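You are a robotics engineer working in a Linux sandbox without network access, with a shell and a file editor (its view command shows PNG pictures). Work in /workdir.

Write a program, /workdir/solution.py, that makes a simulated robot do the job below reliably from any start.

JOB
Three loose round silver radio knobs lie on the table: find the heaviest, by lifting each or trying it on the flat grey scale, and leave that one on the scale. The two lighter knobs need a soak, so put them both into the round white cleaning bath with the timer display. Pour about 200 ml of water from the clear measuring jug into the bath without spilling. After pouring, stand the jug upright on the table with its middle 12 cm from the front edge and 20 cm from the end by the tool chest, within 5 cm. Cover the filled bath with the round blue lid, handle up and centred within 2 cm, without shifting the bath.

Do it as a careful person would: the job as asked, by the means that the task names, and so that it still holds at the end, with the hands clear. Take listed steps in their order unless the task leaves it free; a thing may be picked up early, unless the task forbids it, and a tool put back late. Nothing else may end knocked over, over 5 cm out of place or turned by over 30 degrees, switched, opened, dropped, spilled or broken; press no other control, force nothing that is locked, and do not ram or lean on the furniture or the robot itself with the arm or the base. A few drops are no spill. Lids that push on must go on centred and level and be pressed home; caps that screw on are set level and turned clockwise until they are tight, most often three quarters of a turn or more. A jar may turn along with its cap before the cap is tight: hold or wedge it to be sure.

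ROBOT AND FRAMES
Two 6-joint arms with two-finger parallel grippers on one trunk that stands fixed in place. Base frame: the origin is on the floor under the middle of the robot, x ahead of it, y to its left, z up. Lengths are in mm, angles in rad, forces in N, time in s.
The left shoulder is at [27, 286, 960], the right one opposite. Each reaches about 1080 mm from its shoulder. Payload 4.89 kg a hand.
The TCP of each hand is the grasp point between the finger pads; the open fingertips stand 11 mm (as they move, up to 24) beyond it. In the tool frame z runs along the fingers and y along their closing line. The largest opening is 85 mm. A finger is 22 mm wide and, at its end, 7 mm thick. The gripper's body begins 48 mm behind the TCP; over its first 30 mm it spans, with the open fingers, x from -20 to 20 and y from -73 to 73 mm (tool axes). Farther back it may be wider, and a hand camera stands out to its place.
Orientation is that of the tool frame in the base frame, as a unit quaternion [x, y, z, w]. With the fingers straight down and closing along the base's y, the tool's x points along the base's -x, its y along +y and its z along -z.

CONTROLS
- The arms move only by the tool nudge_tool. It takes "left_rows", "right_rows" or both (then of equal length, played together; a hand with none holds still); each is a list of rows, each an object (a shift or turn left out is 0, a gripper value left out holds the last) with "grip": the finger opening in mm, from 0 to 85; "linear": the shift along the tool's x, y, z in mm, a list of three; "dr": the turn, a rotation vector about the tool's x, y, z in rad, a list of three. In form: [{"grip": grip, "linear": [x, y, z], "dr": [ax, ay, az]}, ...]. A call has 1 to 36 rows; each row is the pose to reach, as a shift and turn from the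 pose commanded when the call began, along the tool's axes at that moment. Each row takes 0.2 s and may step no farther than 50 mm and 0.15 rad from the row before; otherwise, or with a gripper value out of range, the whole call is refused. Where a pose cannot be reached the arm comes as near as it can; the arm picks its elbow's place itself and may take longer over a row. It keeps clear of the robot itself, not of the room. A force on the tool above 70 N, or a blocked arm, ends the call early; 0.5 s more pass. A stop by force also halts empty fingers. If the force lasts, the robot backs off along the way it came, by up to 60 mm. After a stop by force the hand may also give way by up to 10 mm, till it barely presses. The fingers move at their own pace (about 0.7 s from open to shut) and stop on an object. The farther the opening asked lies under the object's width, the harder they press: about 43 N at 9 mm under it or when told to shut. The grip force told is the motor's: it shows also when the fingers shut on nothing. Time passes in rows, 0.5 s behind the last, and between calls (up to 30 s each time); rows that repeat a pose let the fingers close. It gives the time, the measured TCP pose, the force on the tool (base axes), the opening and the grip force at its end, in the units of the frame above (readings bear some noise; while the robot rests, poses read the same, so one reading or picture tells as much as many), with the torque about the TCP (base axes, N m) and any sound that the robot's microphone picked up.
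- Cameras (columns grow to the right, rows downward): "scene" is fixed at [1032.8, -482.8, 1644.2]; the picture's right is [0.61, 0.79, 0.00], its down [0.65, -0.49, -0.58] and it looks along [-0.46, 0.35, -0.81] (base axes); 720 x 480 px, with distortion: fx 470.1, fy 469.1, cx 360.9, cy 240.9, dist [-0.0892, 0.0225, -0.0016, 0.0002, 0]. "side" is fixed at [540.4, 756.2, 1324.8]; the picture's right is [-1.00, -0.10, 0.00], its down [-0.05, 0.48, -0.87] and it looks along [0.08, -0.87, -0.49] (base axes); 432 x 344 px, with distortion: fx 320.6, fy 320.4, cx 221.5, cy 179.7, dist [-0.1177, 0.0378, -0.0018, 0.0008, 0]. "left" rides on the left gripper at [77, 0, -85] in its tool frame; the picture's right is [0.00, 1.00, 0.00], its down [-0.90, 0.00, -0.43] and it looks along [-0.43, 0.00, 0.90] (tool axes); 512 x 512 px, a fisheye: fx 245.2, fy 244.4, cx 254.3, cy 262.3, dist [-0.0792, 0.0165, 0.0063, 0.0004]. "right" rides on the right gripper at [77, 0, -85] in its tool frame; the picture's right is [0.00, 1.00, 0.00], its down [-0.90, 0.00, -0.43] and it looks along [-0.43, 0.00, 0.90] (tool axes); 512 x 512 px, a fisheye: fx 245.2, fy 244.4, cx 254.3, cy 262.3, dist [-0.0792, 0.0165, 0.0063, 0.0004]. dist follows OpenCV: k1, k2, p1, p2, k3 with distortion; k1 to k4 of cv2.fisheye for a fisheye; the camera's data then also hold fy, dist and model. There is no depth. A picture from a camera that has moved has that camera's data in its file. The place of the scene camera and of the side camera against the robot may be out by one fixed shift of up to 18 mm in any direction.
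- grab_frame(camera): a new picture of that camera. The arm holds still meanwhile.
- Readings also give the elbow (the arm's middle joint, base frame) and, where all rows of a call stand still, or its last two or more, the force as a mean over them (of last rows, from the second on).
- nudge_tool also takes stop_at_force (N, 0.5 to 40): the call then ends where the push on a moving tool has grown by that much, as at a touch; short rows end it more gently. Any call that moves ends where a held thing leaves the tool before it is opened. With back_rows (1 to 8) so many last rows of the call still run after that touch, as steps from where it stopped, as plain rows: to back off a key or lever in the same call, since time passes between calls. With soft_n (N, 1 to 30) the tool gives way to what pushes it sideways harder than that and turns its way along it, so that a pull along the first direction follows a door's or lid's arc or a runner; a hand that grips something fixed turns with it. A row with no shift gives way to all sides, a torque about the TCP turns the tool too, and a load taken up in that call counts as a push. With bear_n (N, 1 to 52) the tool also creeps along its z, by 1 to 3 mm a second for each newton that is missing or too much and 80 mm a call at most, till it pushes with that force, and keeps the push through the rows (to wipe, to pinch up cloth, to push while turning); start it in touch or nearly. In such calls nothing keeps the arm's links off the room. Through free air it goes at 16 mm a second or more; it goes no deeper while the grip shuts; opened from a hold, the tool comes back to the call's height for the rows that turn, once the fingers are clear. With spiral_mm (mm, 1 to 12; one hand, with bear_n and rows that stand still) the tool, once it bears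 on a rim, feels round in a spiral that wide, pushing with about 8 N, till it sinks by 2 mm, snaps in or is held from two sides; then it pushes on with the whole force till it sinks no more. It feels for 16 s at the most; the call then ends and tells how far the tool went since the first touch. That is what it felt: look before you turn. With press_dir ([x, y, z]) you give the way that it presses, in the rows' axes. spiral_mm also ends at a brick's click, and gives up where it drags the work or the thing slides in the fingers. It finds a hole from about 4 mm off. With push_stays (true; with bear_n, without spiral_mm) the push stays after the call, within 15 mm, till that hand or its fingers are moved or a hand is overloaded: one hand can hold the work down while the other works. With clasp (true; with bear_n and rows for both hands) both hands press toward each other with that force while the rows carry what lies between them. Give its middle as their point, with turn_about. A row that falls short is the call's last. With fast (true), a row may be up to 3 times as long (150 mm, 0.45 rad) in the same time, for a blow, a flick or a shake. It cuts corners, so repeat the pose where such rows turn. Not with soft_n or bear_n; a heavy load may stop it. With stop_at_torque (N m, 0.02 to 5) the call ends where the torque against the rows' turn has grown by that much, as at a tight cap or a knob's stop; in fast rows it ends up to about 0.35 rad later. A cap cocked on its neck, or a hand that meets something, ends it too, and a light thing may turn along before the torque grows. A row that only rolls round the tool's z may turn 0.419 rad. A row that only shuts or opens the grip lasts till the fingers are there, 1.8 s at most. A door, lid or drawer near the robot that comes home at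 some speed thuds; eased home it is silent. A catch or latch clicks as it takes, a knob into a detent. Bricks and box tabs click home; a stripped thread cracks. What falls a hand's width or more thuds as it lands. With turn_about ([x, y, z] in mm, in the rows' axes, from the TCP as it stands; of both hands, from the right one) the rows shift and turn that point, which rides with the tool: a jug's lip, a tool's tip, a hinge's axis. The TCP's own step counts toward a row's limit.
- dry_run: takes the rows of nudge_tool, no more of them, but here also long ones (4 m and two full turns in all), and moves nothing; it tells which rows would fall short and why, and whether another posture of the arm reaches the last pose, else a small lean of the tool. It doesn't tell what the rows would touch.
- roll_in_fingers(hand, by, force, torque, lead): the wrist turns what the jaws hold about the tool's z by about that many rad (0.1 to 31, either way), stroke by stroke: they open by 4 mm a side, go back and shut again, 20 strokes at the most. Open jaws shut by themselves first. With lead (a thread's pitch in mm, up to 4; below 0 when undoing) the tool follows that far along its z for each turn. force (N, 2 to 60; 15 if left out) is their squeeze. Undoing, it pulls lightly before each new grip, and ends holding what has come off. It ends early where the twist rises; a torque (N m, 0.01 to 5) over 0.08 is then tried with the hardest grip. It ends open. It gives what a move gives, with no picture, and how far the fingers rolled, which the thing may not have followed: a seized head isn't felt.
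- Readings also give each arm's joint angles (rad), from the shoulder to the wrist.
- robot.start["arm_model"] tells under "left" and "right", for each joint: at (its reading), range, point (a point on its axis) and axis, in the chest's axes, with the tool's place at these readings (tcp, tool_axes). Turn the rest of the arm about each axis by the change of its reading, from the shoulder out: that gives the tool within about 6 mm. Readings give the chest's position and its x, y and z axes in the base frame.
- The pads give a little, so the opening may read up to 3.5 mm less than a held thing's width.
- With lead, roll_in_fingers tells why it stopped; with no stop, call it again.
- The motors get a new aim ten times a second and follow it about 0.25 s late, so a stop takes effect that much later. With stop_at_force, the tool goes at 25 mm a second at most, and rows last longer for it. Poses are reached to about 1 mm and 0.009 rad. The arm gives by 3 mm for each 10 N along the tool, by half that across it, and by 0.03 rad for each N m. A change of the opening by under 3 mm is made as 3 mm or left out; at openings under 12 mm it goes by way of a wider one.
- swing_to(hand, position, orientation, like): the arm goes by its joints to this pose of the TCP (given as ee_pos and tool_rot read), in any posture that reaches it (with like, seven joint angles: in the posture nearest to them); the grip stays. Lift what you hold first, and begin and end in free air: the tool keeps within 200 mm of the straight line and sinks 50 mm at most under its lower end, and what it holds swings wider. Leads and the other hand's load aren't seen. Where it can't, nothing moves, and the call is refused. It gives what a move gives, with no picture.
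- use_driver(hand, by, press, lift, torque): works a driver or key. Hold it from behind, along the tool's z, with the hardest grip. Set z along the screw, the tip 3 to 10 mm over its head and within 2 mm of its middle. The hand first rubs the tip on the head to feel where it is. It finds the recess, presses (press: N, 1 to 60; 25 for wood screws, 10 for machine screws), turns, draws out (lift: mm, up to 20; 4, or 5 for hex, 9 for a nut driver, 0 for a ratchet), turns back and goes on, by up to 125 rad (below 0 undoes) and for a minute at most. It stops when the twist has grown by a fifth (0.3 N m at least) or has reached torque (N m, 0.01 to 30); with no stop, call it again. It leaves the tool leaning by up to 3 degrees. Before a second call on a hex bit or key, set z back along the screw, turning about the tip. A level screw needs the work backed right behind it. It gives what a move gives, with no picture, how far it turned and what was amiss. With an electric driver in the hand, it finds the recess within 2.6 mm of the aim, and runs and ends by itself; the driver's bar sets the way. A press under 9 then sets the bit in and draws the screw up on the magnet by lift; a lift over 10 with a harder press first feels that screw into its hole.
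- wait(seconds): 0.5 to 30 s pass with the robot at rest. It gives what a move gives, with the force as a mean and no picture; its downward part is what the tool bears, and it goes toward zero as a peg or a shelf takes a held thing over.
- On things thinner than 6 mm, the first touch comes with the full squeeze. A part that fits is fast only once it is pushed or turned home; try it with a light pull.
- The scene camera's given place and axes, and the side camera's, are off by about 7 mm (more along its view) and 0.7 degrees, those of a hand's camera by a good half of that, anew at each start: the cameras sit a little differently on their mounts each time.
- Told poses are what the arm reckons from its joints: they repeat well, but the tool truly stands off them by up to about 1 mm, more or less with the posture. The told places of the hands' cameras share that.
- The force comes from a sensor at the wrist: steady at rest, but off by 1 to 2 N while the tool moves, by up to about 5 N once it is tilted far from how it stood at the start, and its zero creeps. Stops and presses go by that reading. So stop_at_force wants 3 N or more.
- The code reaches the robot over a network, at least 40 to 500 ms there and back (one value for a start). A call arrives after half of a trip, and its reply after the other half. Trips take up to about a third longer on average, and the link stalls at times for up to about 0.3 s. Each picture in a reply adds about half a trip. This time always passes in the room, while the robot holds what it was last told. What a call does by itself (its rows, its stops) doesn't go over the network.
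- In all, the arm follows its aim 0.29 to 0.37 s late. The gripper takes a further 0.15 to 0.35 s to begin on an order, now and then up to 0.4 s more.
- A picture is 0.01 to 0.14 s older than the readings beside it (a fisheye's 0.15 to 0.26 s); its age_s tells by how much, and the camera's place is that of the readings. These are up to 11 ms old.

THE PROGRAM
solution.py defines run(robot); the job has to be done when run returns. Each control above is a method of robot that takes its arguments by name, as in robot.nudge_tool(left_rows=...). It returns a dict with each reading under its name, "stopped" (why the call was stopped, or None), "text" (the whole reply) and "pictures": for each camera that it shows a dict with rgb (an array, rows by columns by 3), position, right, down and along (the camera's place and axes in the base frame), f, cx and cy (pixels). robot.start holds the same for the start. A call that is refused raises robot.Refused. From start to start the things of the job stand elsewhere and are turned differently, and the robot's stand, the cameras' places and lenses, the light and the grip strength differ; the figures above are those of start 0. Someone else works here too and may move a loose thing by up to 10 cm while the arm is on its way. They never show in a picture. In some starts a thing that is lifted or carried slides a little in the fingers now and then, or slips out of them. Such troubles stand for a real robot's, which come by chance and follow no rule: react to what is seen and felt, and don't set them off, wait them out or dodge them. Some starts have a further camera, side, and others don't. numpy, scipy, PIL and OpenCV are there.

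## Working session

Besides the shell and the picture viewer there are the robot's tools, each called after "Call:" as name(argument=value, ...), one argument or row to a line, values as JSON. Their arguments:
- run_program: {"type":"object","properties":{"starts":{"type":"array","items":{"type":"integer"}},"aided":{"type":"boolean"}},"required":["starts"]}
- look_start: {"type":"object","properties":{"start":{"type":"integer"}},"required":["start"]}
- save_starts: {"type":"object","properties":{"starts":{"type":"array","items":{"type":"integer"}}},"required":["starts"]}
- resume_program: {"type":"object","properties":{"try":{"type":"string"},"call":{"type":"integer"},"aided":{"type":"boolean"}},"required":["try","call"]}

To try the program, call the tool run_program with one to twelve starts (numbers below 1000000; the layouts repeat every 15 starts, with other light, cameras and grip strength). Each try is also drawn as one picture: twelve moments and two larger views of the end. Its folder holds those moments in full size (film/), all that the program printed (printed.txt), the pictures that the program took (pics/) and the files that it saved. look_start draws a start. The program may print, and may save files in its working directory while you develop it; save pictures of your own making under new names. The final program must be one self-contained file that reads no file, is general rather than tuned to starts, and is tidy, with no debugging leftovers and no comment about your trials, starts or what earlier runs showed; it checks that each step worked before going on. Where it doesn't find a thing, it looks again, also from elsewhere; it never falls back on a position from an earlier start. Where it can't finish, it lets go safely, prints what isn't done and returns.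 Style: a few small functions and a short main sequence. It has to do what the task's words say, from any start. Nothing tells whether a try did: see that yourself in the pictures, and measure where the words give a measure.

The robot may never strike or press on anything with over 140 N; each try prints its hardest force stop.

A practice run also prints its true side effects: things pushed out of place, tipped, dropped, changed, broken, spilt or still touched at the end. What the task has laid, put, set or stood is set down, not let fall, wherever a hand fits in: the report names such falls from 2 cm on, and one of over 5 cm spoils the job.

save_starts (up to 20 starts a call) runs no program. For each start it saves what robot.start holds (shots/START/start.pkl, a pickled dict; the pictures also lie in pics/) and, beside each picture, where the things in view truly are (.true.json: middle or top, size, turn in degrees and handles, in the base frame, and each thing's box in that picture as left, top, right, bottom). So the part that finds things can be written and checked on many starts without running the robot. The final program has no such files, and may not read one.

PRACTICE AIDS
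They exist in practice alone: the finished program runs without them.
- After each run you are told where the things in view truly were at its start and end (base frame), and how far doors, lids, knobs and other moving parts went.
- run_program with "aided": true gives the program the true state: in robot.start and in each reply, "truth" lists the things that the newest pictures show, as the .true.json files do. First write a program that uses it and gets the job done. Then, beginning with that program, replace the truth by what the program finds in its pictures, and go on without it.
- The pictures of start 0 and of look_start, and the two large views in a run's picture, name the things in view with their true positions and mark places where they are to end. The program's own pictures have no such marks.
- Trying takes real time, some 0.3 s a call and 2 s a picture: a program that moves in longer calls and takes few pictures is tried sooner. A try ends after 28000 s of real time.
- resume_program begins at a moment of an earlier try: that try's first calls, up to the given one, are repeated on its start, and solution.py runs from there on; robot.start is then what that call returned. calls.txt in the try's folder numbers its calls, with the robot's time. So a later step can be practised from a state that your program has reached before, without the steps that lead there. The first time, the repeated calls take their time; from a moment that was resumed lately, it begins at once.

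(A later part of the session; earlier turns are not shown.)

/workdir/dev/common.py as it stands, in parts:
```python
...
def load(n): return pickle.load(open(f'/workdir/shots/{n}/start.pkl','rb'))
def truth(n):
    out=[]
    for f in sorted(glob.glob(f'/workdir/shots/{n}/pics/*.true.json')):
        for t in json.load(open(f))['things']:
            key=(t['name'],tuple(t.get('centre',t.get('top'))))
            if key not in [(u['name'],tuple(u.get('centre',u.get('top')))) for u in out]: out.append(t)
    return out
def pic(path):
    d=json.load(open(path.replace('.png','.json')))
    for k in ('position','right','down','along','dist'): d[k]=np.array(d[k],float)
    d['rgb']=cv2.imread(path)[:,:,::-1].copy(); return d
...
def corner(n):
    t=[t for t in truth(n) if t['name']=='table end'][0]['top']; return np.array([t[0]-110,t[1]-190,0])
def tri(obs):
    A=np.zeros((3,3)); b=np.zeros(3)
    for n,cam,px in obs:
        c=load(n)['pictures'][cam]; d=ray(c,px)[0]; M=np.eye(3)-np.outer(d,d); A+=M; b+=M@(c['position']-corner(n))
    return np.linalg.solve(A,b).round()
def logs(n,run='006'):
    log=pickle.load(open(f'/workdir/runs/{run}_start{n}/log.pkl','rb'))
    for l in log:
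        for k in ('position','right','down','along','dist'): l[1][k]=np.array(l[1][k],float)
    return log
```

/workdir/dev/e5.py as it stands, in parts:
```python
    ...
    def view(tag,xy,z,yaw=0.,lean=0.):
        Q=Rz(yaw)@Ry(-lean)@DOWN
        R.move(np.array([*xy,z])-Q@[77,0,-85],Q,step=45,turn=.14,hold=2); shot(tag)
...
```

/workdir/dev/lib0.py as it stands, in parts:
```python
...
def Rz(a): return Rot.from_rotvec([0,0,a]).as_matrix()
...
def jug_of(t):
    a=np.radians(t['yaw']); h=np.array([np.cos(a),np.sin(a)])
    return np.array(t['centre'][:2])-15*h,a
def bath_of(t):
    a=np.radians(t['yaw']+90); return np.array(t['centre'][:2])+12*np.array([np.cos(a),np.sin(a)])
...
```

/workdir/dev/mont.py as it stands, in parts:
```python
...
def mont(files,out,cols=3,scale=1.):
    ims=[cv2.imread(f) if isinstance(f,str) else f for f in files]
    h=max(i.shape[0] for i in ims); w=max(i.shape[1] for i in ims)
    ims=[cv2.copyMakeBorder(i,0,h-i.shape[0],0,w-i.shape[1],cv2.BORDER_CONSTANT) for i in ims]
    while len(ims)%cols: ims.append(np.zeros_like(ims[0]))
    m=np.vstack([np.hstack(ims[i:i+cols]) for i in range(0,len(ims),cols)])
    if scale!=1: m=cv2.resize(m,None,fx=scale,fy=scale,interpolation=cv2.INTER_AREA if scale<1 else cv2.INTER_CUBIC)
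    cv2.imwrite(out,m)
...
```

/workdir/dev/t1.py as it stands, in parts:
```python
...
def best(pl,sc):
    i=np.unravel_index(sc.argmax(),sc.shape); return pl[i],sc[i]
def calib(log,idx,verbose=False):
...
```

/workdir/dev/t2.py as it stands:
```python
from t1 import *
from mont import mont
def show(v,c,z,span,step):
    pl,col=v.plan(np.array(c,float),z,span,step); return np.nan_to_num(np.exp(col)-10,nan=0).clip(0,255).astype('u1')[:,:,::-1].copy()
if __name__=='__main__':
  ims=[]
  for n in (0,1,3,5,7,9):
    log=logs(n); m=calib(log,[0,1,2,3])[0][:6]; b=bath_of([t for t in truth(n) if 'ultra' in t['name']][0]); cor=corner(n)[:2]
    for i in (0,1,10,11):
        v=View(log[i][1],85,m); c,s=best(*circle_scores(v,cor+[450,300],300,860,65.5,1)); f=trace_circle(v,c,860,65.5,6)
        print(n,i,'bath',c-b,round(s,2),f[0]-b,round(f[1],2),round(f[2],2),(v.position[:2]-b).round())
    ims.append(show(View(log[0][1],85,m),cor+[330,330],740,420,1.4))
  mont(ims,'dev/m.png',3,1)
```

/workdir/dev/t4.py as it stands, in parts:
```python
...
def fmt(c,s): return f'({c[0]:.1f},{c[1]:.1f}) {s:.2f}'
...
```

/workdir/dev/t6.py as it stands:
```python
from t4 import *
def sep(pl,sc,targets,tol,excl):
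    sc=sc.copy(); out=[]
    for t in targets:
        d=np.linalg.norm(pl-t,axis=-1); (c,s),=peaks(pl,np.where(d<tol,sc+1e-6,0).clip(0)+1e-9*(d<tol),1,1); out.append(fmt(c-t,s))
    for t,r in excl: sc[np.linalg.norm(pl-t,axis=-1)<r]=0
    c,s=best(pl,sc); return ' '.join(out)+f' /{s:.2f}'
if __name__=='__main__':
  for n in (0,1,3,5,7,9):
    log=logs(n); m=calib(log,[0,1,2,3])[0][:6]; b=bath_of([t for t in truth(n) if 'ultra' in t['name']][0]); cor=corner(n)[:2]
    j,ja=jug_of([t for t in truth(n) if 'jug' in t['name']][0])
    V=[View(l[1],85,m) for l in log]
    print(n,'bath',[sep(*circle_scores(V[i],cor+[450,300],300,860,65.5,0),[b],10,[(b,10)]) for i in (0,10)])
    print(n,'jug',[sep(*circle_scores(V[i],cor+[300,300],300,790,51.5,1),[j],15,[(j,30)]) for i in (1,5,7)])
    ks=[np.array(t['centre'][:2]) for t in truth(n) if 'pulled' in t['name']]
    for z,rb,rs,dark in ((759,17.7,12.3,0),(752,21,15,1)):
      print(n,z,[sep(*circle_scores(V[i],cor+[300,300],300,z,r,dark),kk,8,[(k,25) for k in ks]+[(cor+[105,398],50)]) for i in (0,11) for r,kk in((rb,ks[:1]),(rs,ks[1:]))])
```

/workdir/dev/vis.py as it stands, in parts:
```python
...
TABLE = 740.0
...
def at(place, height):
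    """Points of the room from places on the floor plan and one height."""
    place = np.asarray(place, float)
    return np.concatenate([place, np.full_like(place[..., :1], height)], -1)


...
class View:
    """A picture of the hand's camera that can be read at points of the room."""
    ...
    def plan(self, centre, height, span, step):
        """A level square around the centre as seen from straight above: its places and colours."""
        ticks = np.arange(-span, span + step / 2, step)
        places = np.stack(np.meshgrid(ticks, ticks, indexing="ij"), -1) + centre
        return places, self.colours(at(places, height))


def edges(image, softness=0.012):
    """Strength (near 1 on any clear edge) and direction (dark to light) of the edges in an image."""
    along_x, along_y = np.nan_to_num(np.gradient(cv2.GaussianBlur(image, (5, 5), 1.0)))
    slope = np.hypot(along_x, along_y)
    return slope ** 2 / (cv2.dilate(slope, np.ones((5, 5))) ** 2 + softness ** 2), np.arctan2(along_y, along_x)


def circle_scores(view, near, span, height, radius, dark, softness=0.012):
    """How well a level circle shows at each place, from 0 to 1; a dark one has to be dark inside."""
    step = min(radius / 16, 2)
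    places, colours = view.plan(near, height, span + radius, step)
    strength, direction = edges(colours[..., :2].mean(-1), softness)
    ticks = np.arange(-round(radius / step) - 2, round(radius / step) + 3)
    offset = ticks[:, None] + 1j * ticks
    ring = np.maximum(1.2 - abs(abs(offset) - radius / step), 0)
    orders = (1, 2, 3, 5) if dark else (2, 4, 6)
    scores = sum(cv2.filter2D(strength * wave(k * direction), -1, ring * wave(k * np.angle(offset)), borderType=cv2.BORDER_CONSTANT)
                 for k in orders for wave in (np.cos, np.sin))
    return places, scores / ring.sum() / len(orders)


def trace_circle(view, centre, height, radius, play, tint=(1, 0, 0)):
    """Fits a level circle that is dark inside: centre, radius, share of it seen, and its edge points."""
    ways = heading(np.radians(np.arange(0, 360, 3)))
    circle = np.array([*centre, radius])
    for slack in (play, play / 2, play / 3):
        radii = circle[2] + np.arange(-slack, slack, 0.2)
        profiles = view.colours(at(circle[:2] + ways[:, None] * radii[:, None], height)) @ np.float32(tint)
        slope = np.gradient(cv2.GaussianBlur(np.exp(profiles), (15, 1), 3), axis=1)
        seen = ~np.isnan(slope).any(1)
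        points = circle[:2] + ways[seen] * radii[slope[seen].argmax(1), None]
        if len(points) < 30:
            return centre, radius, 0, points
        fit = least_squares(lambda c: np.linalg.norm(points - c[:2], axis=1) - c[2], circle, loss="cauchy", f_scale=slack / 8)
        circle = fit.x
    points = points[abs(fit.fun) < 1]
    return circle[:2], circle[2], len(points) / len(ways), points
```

```bash
cd /workdir && cat > dev/t7.py <<'E'
from t4 import *
def cone(obs,z0):
    def res(x):
        return np.concatenate([np.r_[p[:2]+(c-p[:2])*(p[2]-x[2])/(p[2]-z0)-x[:2],r*(p[2]-x[2])/(p[2]-z0)-x[3]] for p,c,r in obs])
    f=least_squares(res,[*obs[0][1],z0,obs[0][2]],loss='cauchy',f_scale=.5); return f.x,np.round(np.median(abs(f.fun)),2)
if __name__=='__main__':
  ims=[]
  for n in (0,1,3,5,7,9):
    log=logs(n); m=calib(log,[0,1,2,3])[0][:6]; b=bath_of([t for t in truth(n) if 'ultra' in t['name']][0]); cor=corner(n)[:2]
    j,ja=jug_of([t for t in truth(n) if 'jug' in t['name']][0])
    V=[View(l[1],85,m) for l in log]
    o=[trace_circle(V[i],b,860,67,4)[:3] for i in (0,10)]
    print(n,'bath',[fmt(c-b,r)+f' {q:.2f}' for c,r,q in o])
    c,r,q,_=trace_circle(V[5],j,790,52,7); z=V[5].position[2]-(V[5].position[2]-790)*52/r
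    o=[(V[i].position,*trace_circle(V[i],j,z,52,3)[:2]) for i in (4,5,6,7,8)]
    x,e=cone(o,z); print('  water',fmt(c-j,r),round(q,2),x-[*j,740,0],e)
    o=[(V[i].position,*trace_circle(V[i],j,884,60,3)[:2]) for i in (4,5,6,7,8)]
    x,e=cone(o,884); print('  rim',x-[*j,740,0],e)
    ims+=[show(V[i],j,z,75,.5) for i in (1,4,5,6,7,8)]
  mont(ims,'dev/m.png',6,.85)
E
time python3 dev/t7.py
```

```text
0 bath ['(-0.3,-1.4) 68.56 0.73', '(1.8,-0.2) 67.92 0.61']
  water (1.3,-0.1) 51.08 0.97 [ 1.29 -0.17 49.63 51.09] 0.05
  rim [  0.95   0.35 143.4   59.44] 0.18
1 bath ['(0.0,-0.2) 67.68 0.78', '(1.2,0.7) 67.39 0.61']
  water (2.5,0.3) 53.89 0.98 [ 2.37  0.28 58.95 51.62] 0.13
  rim [  2.21   0.67 143.    59.81] 0.17
3 bath ['(-0.9,1.3) 69.29 0.68', '(-1.0,-0.6) 67.87 0.65']
  water (-0.0,-0.4) 53.45 0.99 [-0.02 -0.28 58.37 51.56] 0.11
  rim [  0.51   0.25 142.34  60.19] 0.44
5 bath ['(-0.5,0.6) 66.64 0.65', '(-0.2,1.4) 67.31 0.64']
  water (0.1,1.7) 51.74 0.99 [-0.05  1.58 51.66 51.25] 0.09
  rim [  0.67   1.11 144.29  60.52] 0.59
7 bath ['(4.4,2.1) 72.36 0.26', '(1.3,-2.4) 67.96 0.60']
  water (1.0,-1.3) 53.53 0.97 [ 1.09 -1.01 58.08 51.57] 0.1
  rim [  1.07  -0.5  142.85  59.81] 0.17
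9 bath ['(-1.1,-1.3) 66.85 0.52', '(-0.4,-1.0) 67.13 0.62']
  water (2.0,-1.0) 52.03 0.97 [ 0.7  -1.03 52.93 51.28] 0.13
  rim [  0.42  -0.19 141.72  60.57] 0.28
real	0m5.865s
user	0m5.363s
sys	0m0.479s
```

View /workdir/dev/m.png

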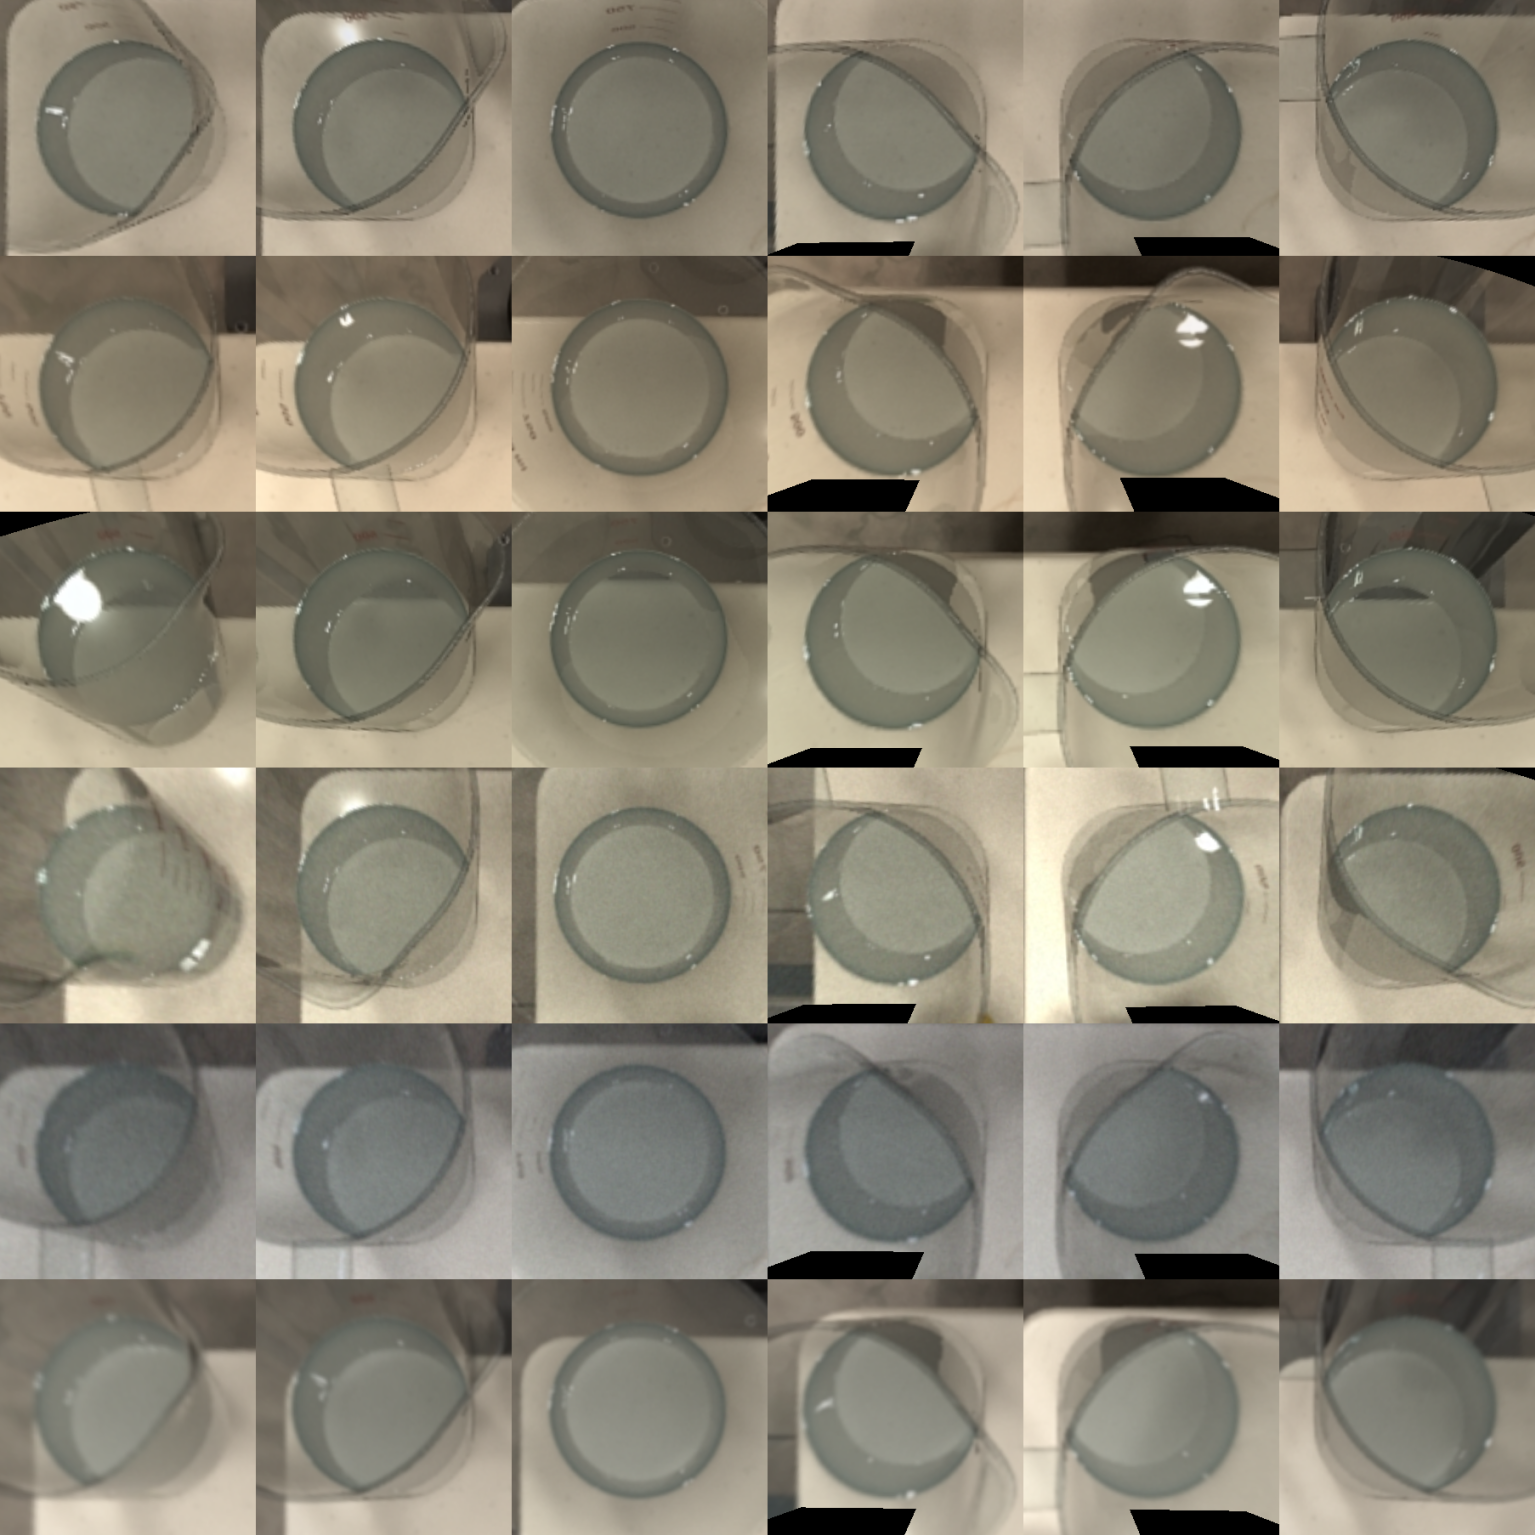

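```bash
cd /workdir && sed -i 's/orders = (1, 2, 3, 5) if dark else (2, 4, 6)/orders = (1, 3) if dark else (2, 4)/; s/np.maximum(1.2 - abs(abs(offset)/np.maximum(1.5 - abs(abs(offset)/' dev/vis.py && cat > dev/t8.py <<'E'
from t6 import *
import pickle
D={}
for n in (0,1,3,5,7,9):
    log=logs(n); m=calib(log,[0,1,2,3])[0][:6]; D[n]=[View(l[1],85,m) for l in log[:12]]
def test(specs,big):
    pos=[];neg=[];err=[]
    for n,V in D.items():
        cor=corner(n)[:2]; ks=[np.array(t['centre'][:2]) for t in truth(n) if 'pulled' in t['name']]
        lid=np.array([t for t in truth(n) if t['name']=='bath lid'][0]['centre'][:2])
        for i in (2,3,4,10,11):
            v=V[i]; sc=0
            for z,r,dark,w in specs:
                pl,s=circle_scores(v,v.position[:2],200-r,z,r,dark)
                sc=sc+w*cv2.resize(s,(401,401)); pl=cv2.resize(pl,(401,401))
            for k in (ks[:1] if big else ks[1:]):
                if np.linalg.norm(k-v.position[:2])<170 and not np.isnan(v.plan(k,759,20,5)[1]).any():
                    d=np.linalg.norm(pl-k,axis=-1); c,s=best(pl,sc*(d<10)); pos.append(s); err.append(np.linalg.norm(c-k))
            for k,r in [(k,30) for k in ks]: sc[np.linalg.norm(pl-k,axis=-1)<r]=0
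            sc[np.linalg.norm(pl-lid,axis=-1)<40]=0
            neg.append(sc.max())
    print(specs,'pos',np.sort(pos)[[0,1,len(pos)//2]],len(pos),'neg',np.sort(neg)[[len(neg)//2,-2,-1]],'err',np.sort(err)[[len(err)//2,-1]])
if __name__=='__main__':
  for s in ([(759,17.2,0,1)],[(759,17.7,0,1)],[(759,17.3,1,-1)],[(757,19.3,1,1)],[(757,20,1,1)],[(759,17.3,1,-.5),(757,19.7,1,.5)]): test(s,1)
  for s in ([(759,11.6,0,1)],[(759,11.6,1,-1)],[(757,13.7,1,1)],[(757,14.4,1,1)],[(759,11.6,1,-.5),(757,14,1,.5)]): test(s,0)
E
time python3 dev/t8.py
```

```text
[(759, 17.2, 0, 1)] pos [0.3  0.3  0.39] 14 neg [0.25 0.3  0.31] err [2.01 9.88]
[(759, 17.7, 0, 1)] pos [0.33 0.35 0.38] 14 neg [0.26 0.3  0.31] err [1.48 2.49]
[(759, 17.3, 1, -1)] pos [0.3  0.31 0.47] 14 neg [0.29 0.38 0.38] err [1.37 3.43]
[(757, 19.3, 1, 1)] pos [0.09 0.09 0.17] 14 neg [0.26 0.32 0.33] err [8.42 9.88]
[(757, 20, 1, 1)] pos [0.12 0.12 0.18] 14 neg [0.27 0.33 0.35] err [8.38 9.99]
[(759, 17.3, 1, -0.5), (757, 19.7, 1, 0.5)] pos [0.2  0.2  0.21] 14 neg [0.11 0.14 0.15] err [1.21 3.29]
[(759, 11.6, 0, 1)] pos [0.24 0.26 0.34] 29 neg [0.28 0.37 0.37] err [2.19 3.58]
[(759, 11.6, 1, -1)] pos [0.29 0.31 0.39] 29 neg [0.34 0.41 0.42] err [2.43 3.87]
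[(757, 13.7, 1, 1)] pos [0.22 0.24 0.3 ] 29 neg [0.29 0.34 0.35] err [7.89 9.96]
[(757, 14.4, 1, 1)] pos [0.22 0.24 0.3 ] 29 neg [0.28 0.33 0.34] err [6.58 9.83]
[(759, 11.6, 1, -0.5), (757, 14, 1, 0.5)] pos [0.19 0.19 0.25] 29 neg [0.14 0.17 0.18] err [2.41 7.3 ]
real	0m53.938s
user	0m46.578s
sys	0m3.953s
```

```bash
cd /workdir && cat > dev/t9.py <<'E'
from t8 import *
ims=[]
for n,V in D.items():
    cor=corner(n)[:2]
    pl,col=V[11].plan(cor+[270,330],757,230,.8); g=cv2.GaussianBlur(np.nan_to_num(col.mean(-1)),(5,5),.8)
    b=cv2.morphologyEx(g,cv2.MORPH_BLACKHAT,cv2.getStructuringElement(cv2.MORPH_ELLIPSE,(19,19)))
    ims.append(cv2.cvtColor((np.clip(b/.15,0,1)*255).astype('u1'),cv2.COLOR_GRAY2BGR))
mont(ims,'dev/m.png',3,1)
E
time python3 dev/t9.py
```

```text
real	0m4.884s
user	0m3.524s
sys	0m0.511s
```

View /workdir/dev/m.png

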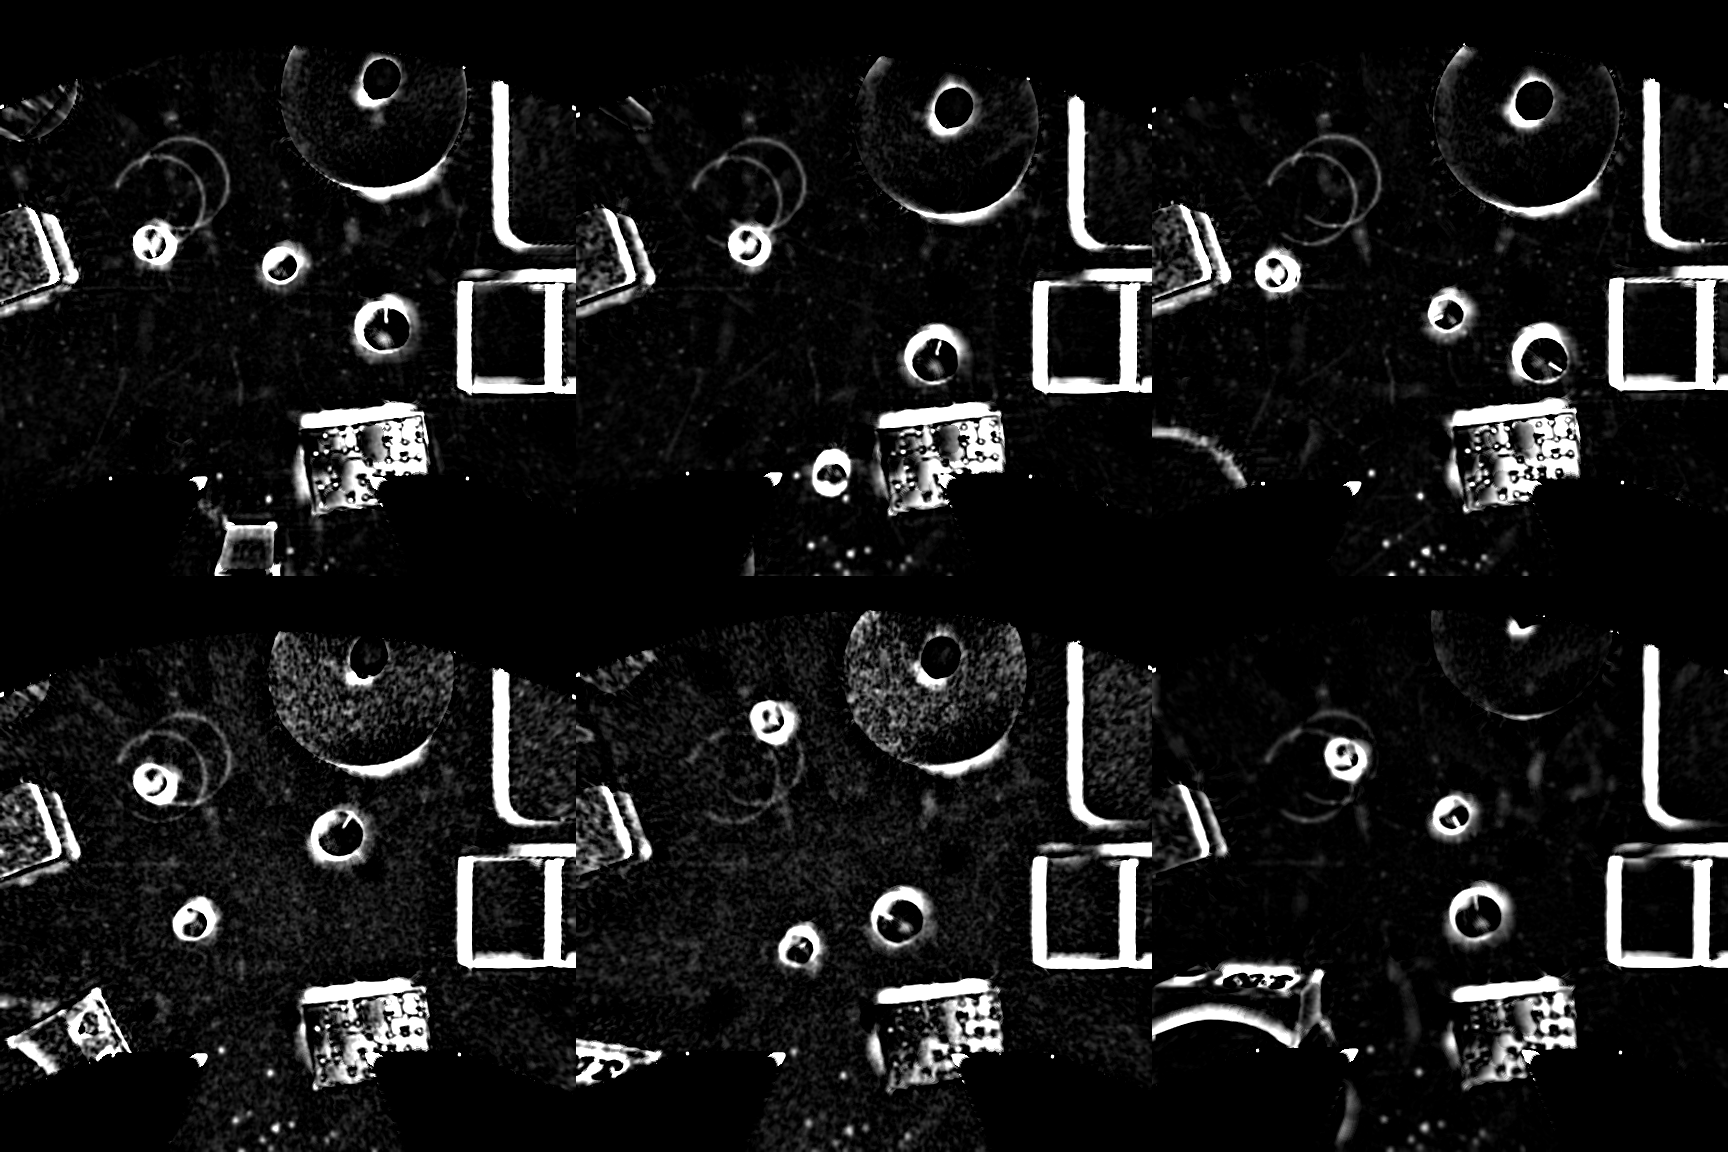

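```bash
cd /workdir && cat >> dev/vis.py <<'E'


def ring(inner, outer):
    ticks = np.arange(-int(outer), int(outer) + 1)
    band = np.clip((outer - inner) / 2 + 0.5 - abs(np.hypot(ticks[:, None], ticks) - (inner + outer) / 2), 0, 1)
    return band / band.sum()


def knob_scores(view, near, span, floor, radius, K=11, T=.12):
    """How well a knob shows at each place: a thin dark outline with nothing around it."""
    places, colours = view.plan(near, floor + 14, span + 35, 1)
    grey = cv2.GaussianBlur(np.nan_to_num(colours.mean(-1)), (5, 5), 0.7)
    outline = np.tanh((cv2.morphologyEx(grey, cv2.MORPH_BLACKHAT, cv2.getStructuringElement(cv2.MORPH_ELLIPSE, (K, K))) / T) ** 2)
    return places, cv2.filter2D(outline, -1, ring(radius - 3, radius)) - cv2.filter2D(outline + (grey < 1) / 2, -1, ring(radius + 5, radius + 12))
E
cat > dev/t10.py <<'E'
from t8 import *
def test(K,T):
  for big,r in ((1,20.5),(0,14.5)):
    pos=[];neg=[];err=[];other=[]
    for n,V in D.items():
        cor=corner(n)[:2]; ks=[np.array(t['centre'][:2]) for t in truth(n) if 'pulled' in t['name']]
        lid=np.array([t for t in truth(n) if t['name']=='bath lid'][0]['centre'][:2])
        for i in (0,1,2,3,4,10,11):
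            v=V[i]; pl,sc=knob_scores(v,v.position[:2],250,740,r,K,T)
            for ik,k in enumerate(ks):
                if np.linalg.norm(k-v.position[:2])<.65*(v.position[2]-750) and not np.isnan(v.plan(k,759,20,5)[1]).any():
                    d=np.linalg.norm(pl-k,axis=-1); c,s=best(pl,sc*(d<10))
                    if (ik==0)==big: pos.append(s); err.append(np.linalg.norm(c-k))
                    else: other.append(s)
            for k,rr in [(k,30) for k in ks]: sc[np.linalg.norm(pl-k,axis=-1)<rr]=0
            sc[np.linalg.norm(pl-lid,axis=-1)<40]=0
            neg.append(sc.max())
            if sc.max()>.55: print('   ',n,i,best(pl-cor,sc))
    print(K,T,r,'pos',np.sort(pos)[[0,1,len(pos)//2]],len(pos),'other',np.sort(other)[-2:],'neg',np.sort(neg)[[len(neg)//2,-2,-1]],'err',np.sort(err)[[len(err)//2,-1]])
for K,T in ((11,.12),(11,.08),(15,.12),(15,.16),(21,.16)): test(K,T)
E
time python3 dev/t10.py | cut -c1-150 | grep -v '^   '
```

```text
11 0.12 20.5 pos [0.53 0.53 0.64] 24 other [0.42 0.42] neg [0.4  0.5  0.51] err [1.84 4.31]
11 0.12 14.5 pos [0.47 0.5  0.76] 54 other [0.43 0.43] neg [0.47 0.67 0.69] err [1.89 5.27]
11 0.08 20.5 pos [0.6  0.62 0.69] 24 other [0.44 0.44] neg [0.42 0.53 0.54] err [1.52 3.52]
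11 0.08 14.5 pos [0.6  0.61 0.84] 54 other [0.45 0.47] neg [0.51 0.71 0.74] err [1.99 3.92]
15 0.12 20.5 pos [0.54 0.56 0.65] 24 other [0.47 0.48] neg [0.45 0.54 0.59] err [1.73 7.98]
15 0.12 14.5 pos [0.57 0.59 0.81] 54 other [0.44 0.49] neg [0.54 0.72 0.72] err [2.2  4.12]
15 0.16 20.5 pos [0.49 0.52 0.62] 24 other [0.45 0.45] neg [0.43 0.52 0.56] err [1.92 7.98]
15 0.16 14.5 pos [0.5  0.51 0.76] 54 other [0.45 0.46] neg [0.52 0.68 0.69] err [1.93 6.38]
21 0.16 20.5 pos [0.47 0.48 0.57] 24 other [0.61 0.63] neg [0.47 0.61 0.69] err [2.76 8.74]
21 0.16 14.5 pos [0.51 0.51 0.76] 54 other [0.41 0.49] neg [0.52 0.72 0.73] err [2.23 7.67]
real	1m23.873s
user	1m14.549s
sys	0m5.950s
```

```bash
cd /workdir && sed -i 's/^for K,T in .*/for K,T in ((11,.07),(9,.055)): test(K,T)/' dev/t10.py && python3 dev/t10.py | cut -c1-150
```

```text
    3 4 (array([ 37.46, 517.97]), np.float64(0.5607660435587052))
11 0.07 20.5 pos [0.62 0.63 0.72] 24 other [0.45 0.46] neg [0.43 0.54 0.56] err [1.52 3.11]
    0 0 (array([ 40.15, 546.72]), np.float64(0.6895110327127593))
    1 0 (array([ 39.93, 545.08]), np.float64(0.6680034360475763))
    1 10 (array([458.5 , 468.68]), np.float64(0.671652316491024))
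    3 2 (array([425.06, 407.84]), np.float64(0.552656790946631))
    3 10 (array([387.07, 347.86]), np.float64(0.592185382719795))
    5 3 (array([434.29, 477.78]), np.float64(0.5733952366039476))
    7 1 (array([437.64, 131.91]), np.float64(0.7416250826355488))
    7 3 (array([227.11, 108.42]), np.float64(0.5502757676602145))
    7 4 (array([277.16, 477.54]), np.float64(0.6001430087813012))
    9 0 (array([ 38.69, 546.49]), np.float64(0.660462826139553))
    9 1 (array([369.69, 209.09]), np.float64(0.7357916735066152))
    9 4 (array([374.81, 214.2 ]), np.float64(0.6034076395434969))
11 0.07 14.5 pos [0.62 0.65 0.85] 54 other [0.46 0.48] neg [0.52 0.74 0.74] err [1.99 3.92]
9 0.055 20.5 pos [0.63 0.64 0.72] 24 other [0.42 0.44] neg [0.41 0.51 0.52] err [1.52 3.58]
    0 0 (array([ 40.15, 546.72]), np.float64(0.6729653822784512))
    1 0 (array([ 40.93, 545.08]), np.float64(0.6312905943630076))
    1 10 (array([459.5 , 468.68]), np.float64(0.6047224856187567))
    3 10 (array([387.07, 348.86]), np.float64(0.5513596801588025))
    7 1 (array([437.64, 131.91]), np.float64(0.7120292883258929))
    7 3 (array([227.11, 108.42]), np.float64(0.5733682354430819))
    9 0 (array([ 38.69, 546.49]), np.float64(0.6386656260770529))
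    9 1 (array([369.69, 209.09]), np.float64(0.6960570227604984))
9 0.055 14.5 pos [0.61 0.61 0.84] 54 other [0.43 0.44] neg [0.49 0.7  0.71] err [1.93 3.92]
```

```bash
cd /workdir && cat > dev/t11.py <<'E'
from t8 import *
from lib0 import Rz
J={}
for n,V in D.items():
    j,ja=jug_of([t for t in truth(n) if 'jug' in t['name']][0]); J[n]=(trace_circle(V[5],j,790,52,7)[0],ja)
if __name__=='__main__':
  out=[]
  for idx,z in (([5],876),([4,6,7,8],876),([5],884)):
    acc=0
    for n,V in D.items():
        j,ja=J[n]; t=np.arange(-110,110,.4); P=np.stack(np.meshgrid(t,t),-1)@Rz(ja)[:2,:2].T+j
        for i in idx: acc=acc+edges(cv2.GaussianBlur(V[i].colours(at(P,z)).mean(-1),(7,7),1.2),.004)[0]/6/len(idx)
    im=cv2.cvtColor((acc*300).clip(0,255).astype('u1'),cv2.COLOR_GRAY2BGR)
    for a in range(-100,101,10):
        for b in range(-100,101,10): cv2.circle(im,(int((a+110)/.4),int((b+110)/.4)),1,(0,0,255) if a%50==0 or b%50==0 else (255,100,0),-1)
    out.append(im)
  mont(out,'dev/m.png',3,1.1)
E
python3 dev/t11.py
```

```text
(no output)
```

View /workdir/dev/m.png

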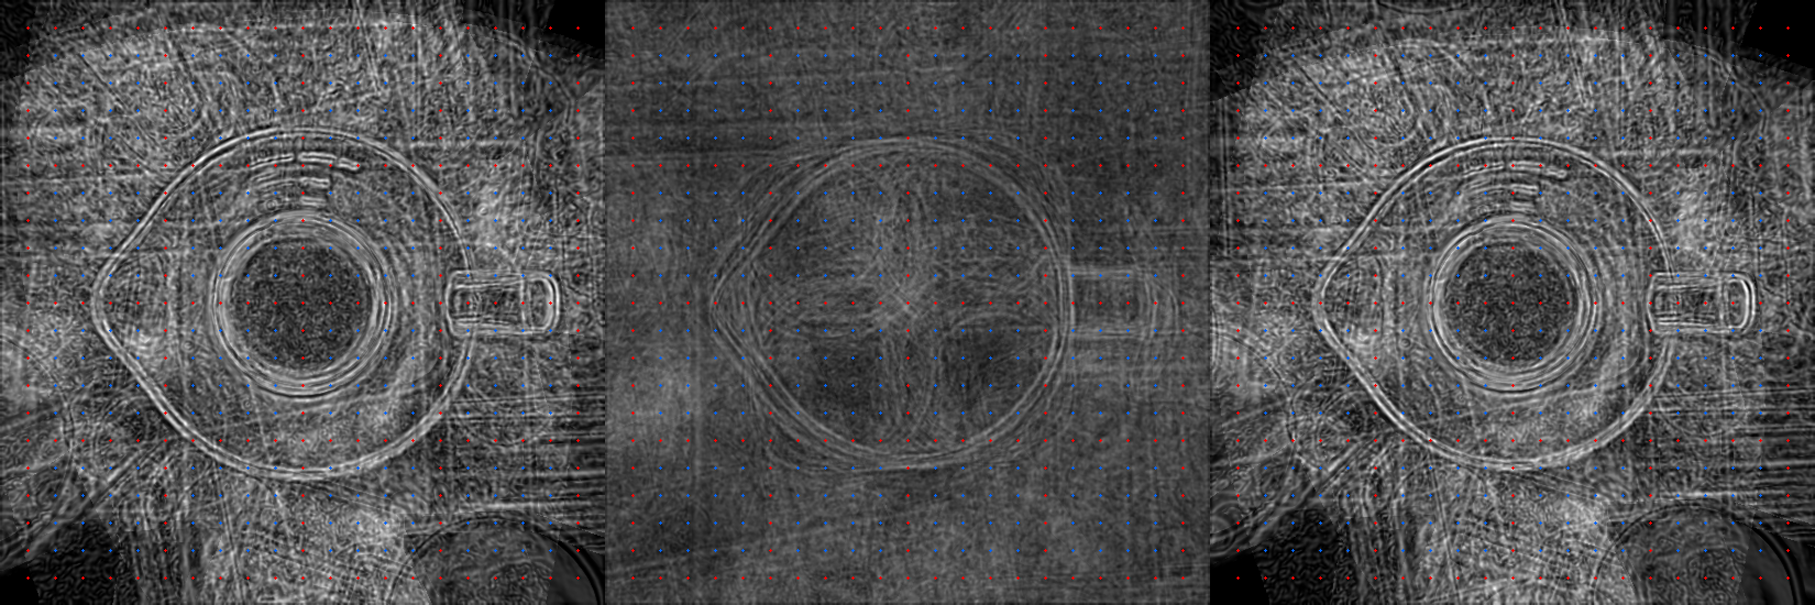

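```bash
cd /workdir && cat >> dev/vis.py <<'E'


JUG_OUTLINE = [((63, -10.5), (88, -10.5), 136), ((63, 10.5), (88, 10.5), 136), ((93, -6), (93, 6), 136),
               ((-68, -10), (-52, -32), 144), ((-68, 10), (-52, 32), 144)]


def handle_scores(view, centre, angles):
    """How well the outline of the jug's handle and spout shows with the handle at each angle."""
    scores = 0
    for start, end, height in JUG_OUTLINE:
        start, end = complex(*start), complex(*end)
        strip = np.linspace(start, end, 24)[:, None] + np.linspace(-2, 2, 9) * 1j * (end - start) / abs(end - start)
        strip = np.exp(1j * angles)[:, None] * strip.ravel()
        grey = view.colours(at(centre + np.dstack([strip.real, strip.imag]), TABLE + height)).mean(-1).reshape(-1, 6, 4, 9).mean(2)
        steps = np.median(np.nan_to_num(grey[..., 2:] - grey[..., :-2]), axis=1)
        scores = scores + np.log1p(np.tanh(np.sqrt(steps ** 2 @ np.hanning(9)[1:-1] / 4) / 0.06) * 6)
    return scores
E
cat > dev/t12.py <<'E'
from t11 import *
A=np.radians(np.arange(-180,180,1.))
for n,V in D.items():
    j,ja=J[n]; o=[]
    for idx in ([5],[4],[6],[7],[4,5,7]):
        s=sum(handle_scores(V[i],j,A) for i in idx)/len(idx); d=np.degrees(np.angle(np.exp(1j*(A-ja))))
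        o.append(f'{d[s.argmax()]:.0f} {s.max():.1f}/{s[abs(d)>8].max():.1f}')
    print(n,o)
E
time python3 dev/t12.py
```

```text
0 ['1 8.0/6.6', '1 7.4/4.4', '0 7.7/5.6', '0 7.4/5.1', '1 7.6/4.2']
1 ['0 9.0/5.7', '80 5.5/5.5', '3 8.5/6.4', '91 6.8/6.8', '0 5.9/4.7']
3 ['0 8.9/5.1', '1 5.8/5.1', '-1 7.7/5.3', '-1 7.2/6.5', '0 7.1/4.1']
5 ['-1 7.8/7.5', '92 4.0/4.0', '-2 7.1/6.0', '-103 5.5/5.5', '0 5.4/4.1']
7 ['1 8.9/6.6', '105 6.6/6.6', '-96 6.2/6.2', '-51 7.1/7.1', '1 6.6/4.8']
9 ['-1 6.3/5.8', '0 6.8/5.4', '-2 6.5/5.8', '-2 6.4/6.2', '-1 6.4/4.5']
real	0m5.790s
user	0m5.495s
sys	0m0.322s
```

```bash
cd /workdir && python3 - <<'E'
s=open('dev/vis.py').read()
i=s.index('def circle_scores'); j=s.index('def trace_circle')
s=s[:i]+'''def circle_scores(view, near, span, height, radius, dark, stretch=(0, 0)):
    """How well a level circle shows at each place; stretched, it is a rectangle with round corners."""
    reach = radius + max(stretch)
    places, colours = view.plan(near, height, span + reach, 2)
    strength, direction = edges(colours[..., :2].mean(-1))
    offset = grid(reach + 4, 2)
    offset = (offset - offset.clip(-np.array(stretch), stretch)) @ [1, 1j]
    line = np.maximum(3 - abs(abs(offset) - radius), 0)
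    scores = sum(correlate(strength * wave(order * direction), line * wave(order * np.angle(offset)))
                 for order in ((1, 3) if dark else (2, 4)) for wave in (np.cos, np.sin))
    return places, scores / line.sum() / 2


def grid(span, step):
    ticks = np.arange(-(span // step), span // step + 1) * step
    return np.dstack(np.meshgrid(ticks, ticks, indexing="ij"))


def correlate(image, kernel):
    return cv2.filter2D(image, -1, kernel, borderType=cv2.BORDER_CONSTANT)


'''+s[j:]
s=s.replace('''        ticks = np.arange(-span, span + step / 2, step)
        places = np.stack(np.meshgrid(ticks, ticks, indexing="ij"), -1) + centre
''','''        places = grid(span, step) + centre
''')
s+='''

def table_corner(view):
    """Where the front edge meets the right end: the corner of the brightest quadrant."""
    places, colours = view.plan(view.position[:2], TABLE, 420, 2)
    grey = colours.mean(-1)
    dark, light = np.nanpercentile(grey, [20, 85])
    vote = np.nan_to_num(np.sign(grey - (dark + 2 * light) / 3) + 0.4)
    total = vote[::-1, ::-1].cumsum(0).cumsum(1)[::-1, ::-1]
    return places.reshape(-1, 2)[total.argmax()]


def glyphs(view, display):
    grey = np.exp(view.colours(at(display - grid(34, 0.25)[84:-84], TABLE + 18))[..., 1])
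    ink, paper = np.nanpercentile(grey, [2, 60])
    count, labels, boxes, _ = cv2.connectedComponentsWithStats((grey < (ink + paper) / 2).astype("u1"))
    out = []
    for left, top, width, height, _ in sorted(boxes[1:].tolist()):
        if 35 < height < 75 and 15 < width < 110:
            parts = max(1, round(width / height / 0.75))
            for part in np.array_split(grey[top:top + height, left:left + width], parts, axis=1):
                out.append(cv2.resize(((paper - part) / (paper - ink)).clip(0, 1), (5, 7), interpolation=cv2.INTER_AREA))
    return out, grey
'''
open('dev/vis.py','w').write(s)
E
cat > dev/t13.py <<'E'
from t8 import *
from common import load,pic
import glob
print([ (table_corner(View({k:(np.array(v) if isinstance(v,list) else v) for k,v in load(n)['pictures']['right'].items()},85,np.zeros(6)))-corner(n)[:2]).round().tolist() for n in range(20)])
for n,V in D.items():
    cor=corner(n)[:2]; b=bath_of([t for t in truth(n) if 'ultra' in t['name']][0])
    print(n,table_corner(V[1])-cor,[sep(*circle_scores(V[i],cor+[200,400],300,758,20,1,(90,65)),[cor+[125,590]],12,[(cor+[125,590],15)]) for i in (0,1,2)],[sep(*circle_scores(V[i],cor+[450,300],300,860,67.7,0),[b],10,[(b,10)]) for i in (0,10)])
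S=[]
for n in D:
    log=logs(n); m=calib(log,[0,1,2,3])[0][:6]
    for l,t in zip([l for l in log if l[0]=='scale'],('30g','14g','14g')): S.append((View(l[1],50,m),corner(n)[:2]+[47,590],t))
for f,t in (('020','552g'),('135','318g')): S.append((View(pic(f'runs/005_start11/pics/{f}_right.png'),50,np.zeros(6)),corner(11)[:2]+[47,590],t))
for f in sorted(glob.glob('runs/003_start13/pics/0[4-7]*_right.png')): S.append((View(pic(f),50,np.zeros(6)),corner(13)[:2]+[47,590],f[-13:-10]))
ims=[];G=[]
for v,d,t in S:
    g,grey=glyphs(v,d); G.append((t,g)); im=cv2.cvtColor(np.nan_to_num(grey*1.5).clip(0,255).astype('u1'),cv2.COLOR_GRAY2BGR)
    cv2.putText(im,f'{t} {len(g)}',(0,12),0,.5,(0,0,255)); ims.append(im)
pickle.dump(G,open('dev/glyphs.pkl','wb'))
mont(ims,'dev/m.png',6,.8)
E
time python3 dev/t13.py 2>&1 | tail -12
```

```text
[[5.0, 4.0], [0.0, 8.0], [-7.0, 0.0], [-1.0, 4.0], [1.0, 5.0], [-2.0, 5.0], [-8.0, 4.0], [11.0, -8.0], [6.0, -0.0], [10.0, -0.0], [3.0, 4.0], [6.0, 2.0], [2.0, -2.0], [11.0, 4.0], [-7.0, 4.0], [6.0, 3.0], [-1.0, 5.0], [5.0, 11.0], [-4.0, 4.0], [2.0, 8.0]]
0 [5.06 9.24] ['(4.8,-10.0) 0.18 /0.29', '(-0.3,-10.0) 0.22 /0.31', '(-1.6,-9.5) 0.25 /0.27'] ['(0.5,-0.9) 0.45 /0.32', '(1.7,0.0) 0.46 /0.20']
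1 [6.18 9.45] ['(3.3,-10.0) 0.21 /0.30', '(-0.7,-10.0) 0.21 /0.32', '(-1.2,-8.8) 0.25 /0.27'] ['(-0.0,-0.6) 0.54 /0.29', '(0.5,0.8) 0.42 /0.18']
3 [59.17  8.59] ['(-3.2,-10.0) 0.25 /0.28', '(-3.9,-10.0) 0.20 /0.33', '(1.0,-9.3) 0.21 /0.27'] ['(-1.7,-0.3) 0.41 /0.37', '(-1.1,-0.3) 0.43 /0.22']
5 [ 7.17 11.46] ['(3.8,-9.1) 0.24 /0.26', '(-3.3,-10.0) 0.22 /0.32', '(-2.8,-9.4) 0.25 /0.27'] ['(-0.5,2.6) 0.38 /0.30', '(-0.0,1.4) 0.40 /0.21']
7 [60.72  6.86] ['(5.4,-9.6) 0.23 /0.29', '(-1.2,-8.3) 0.26 /0.34', '(-1.7,-10.0) 0.36 /0.27'] ['(1.2,-0.7) 0.25 /0.33', '(1.1,-2.3) 0.47 /0.24']
9 [6.54 6.14] ['(5.6,-8.3) 0.23 /0.29', '(-2.5,-8.5) 0.26 /0.32', '(-5.0,-10.0) 0.22 /0.27'] ['(-2.6,-0.6) 0.47 /0.33', '(-1.0,-0.4) 0.44 /0.27']
real	0m10.132s
user	0m8.826s
sys	0m1.095s
```

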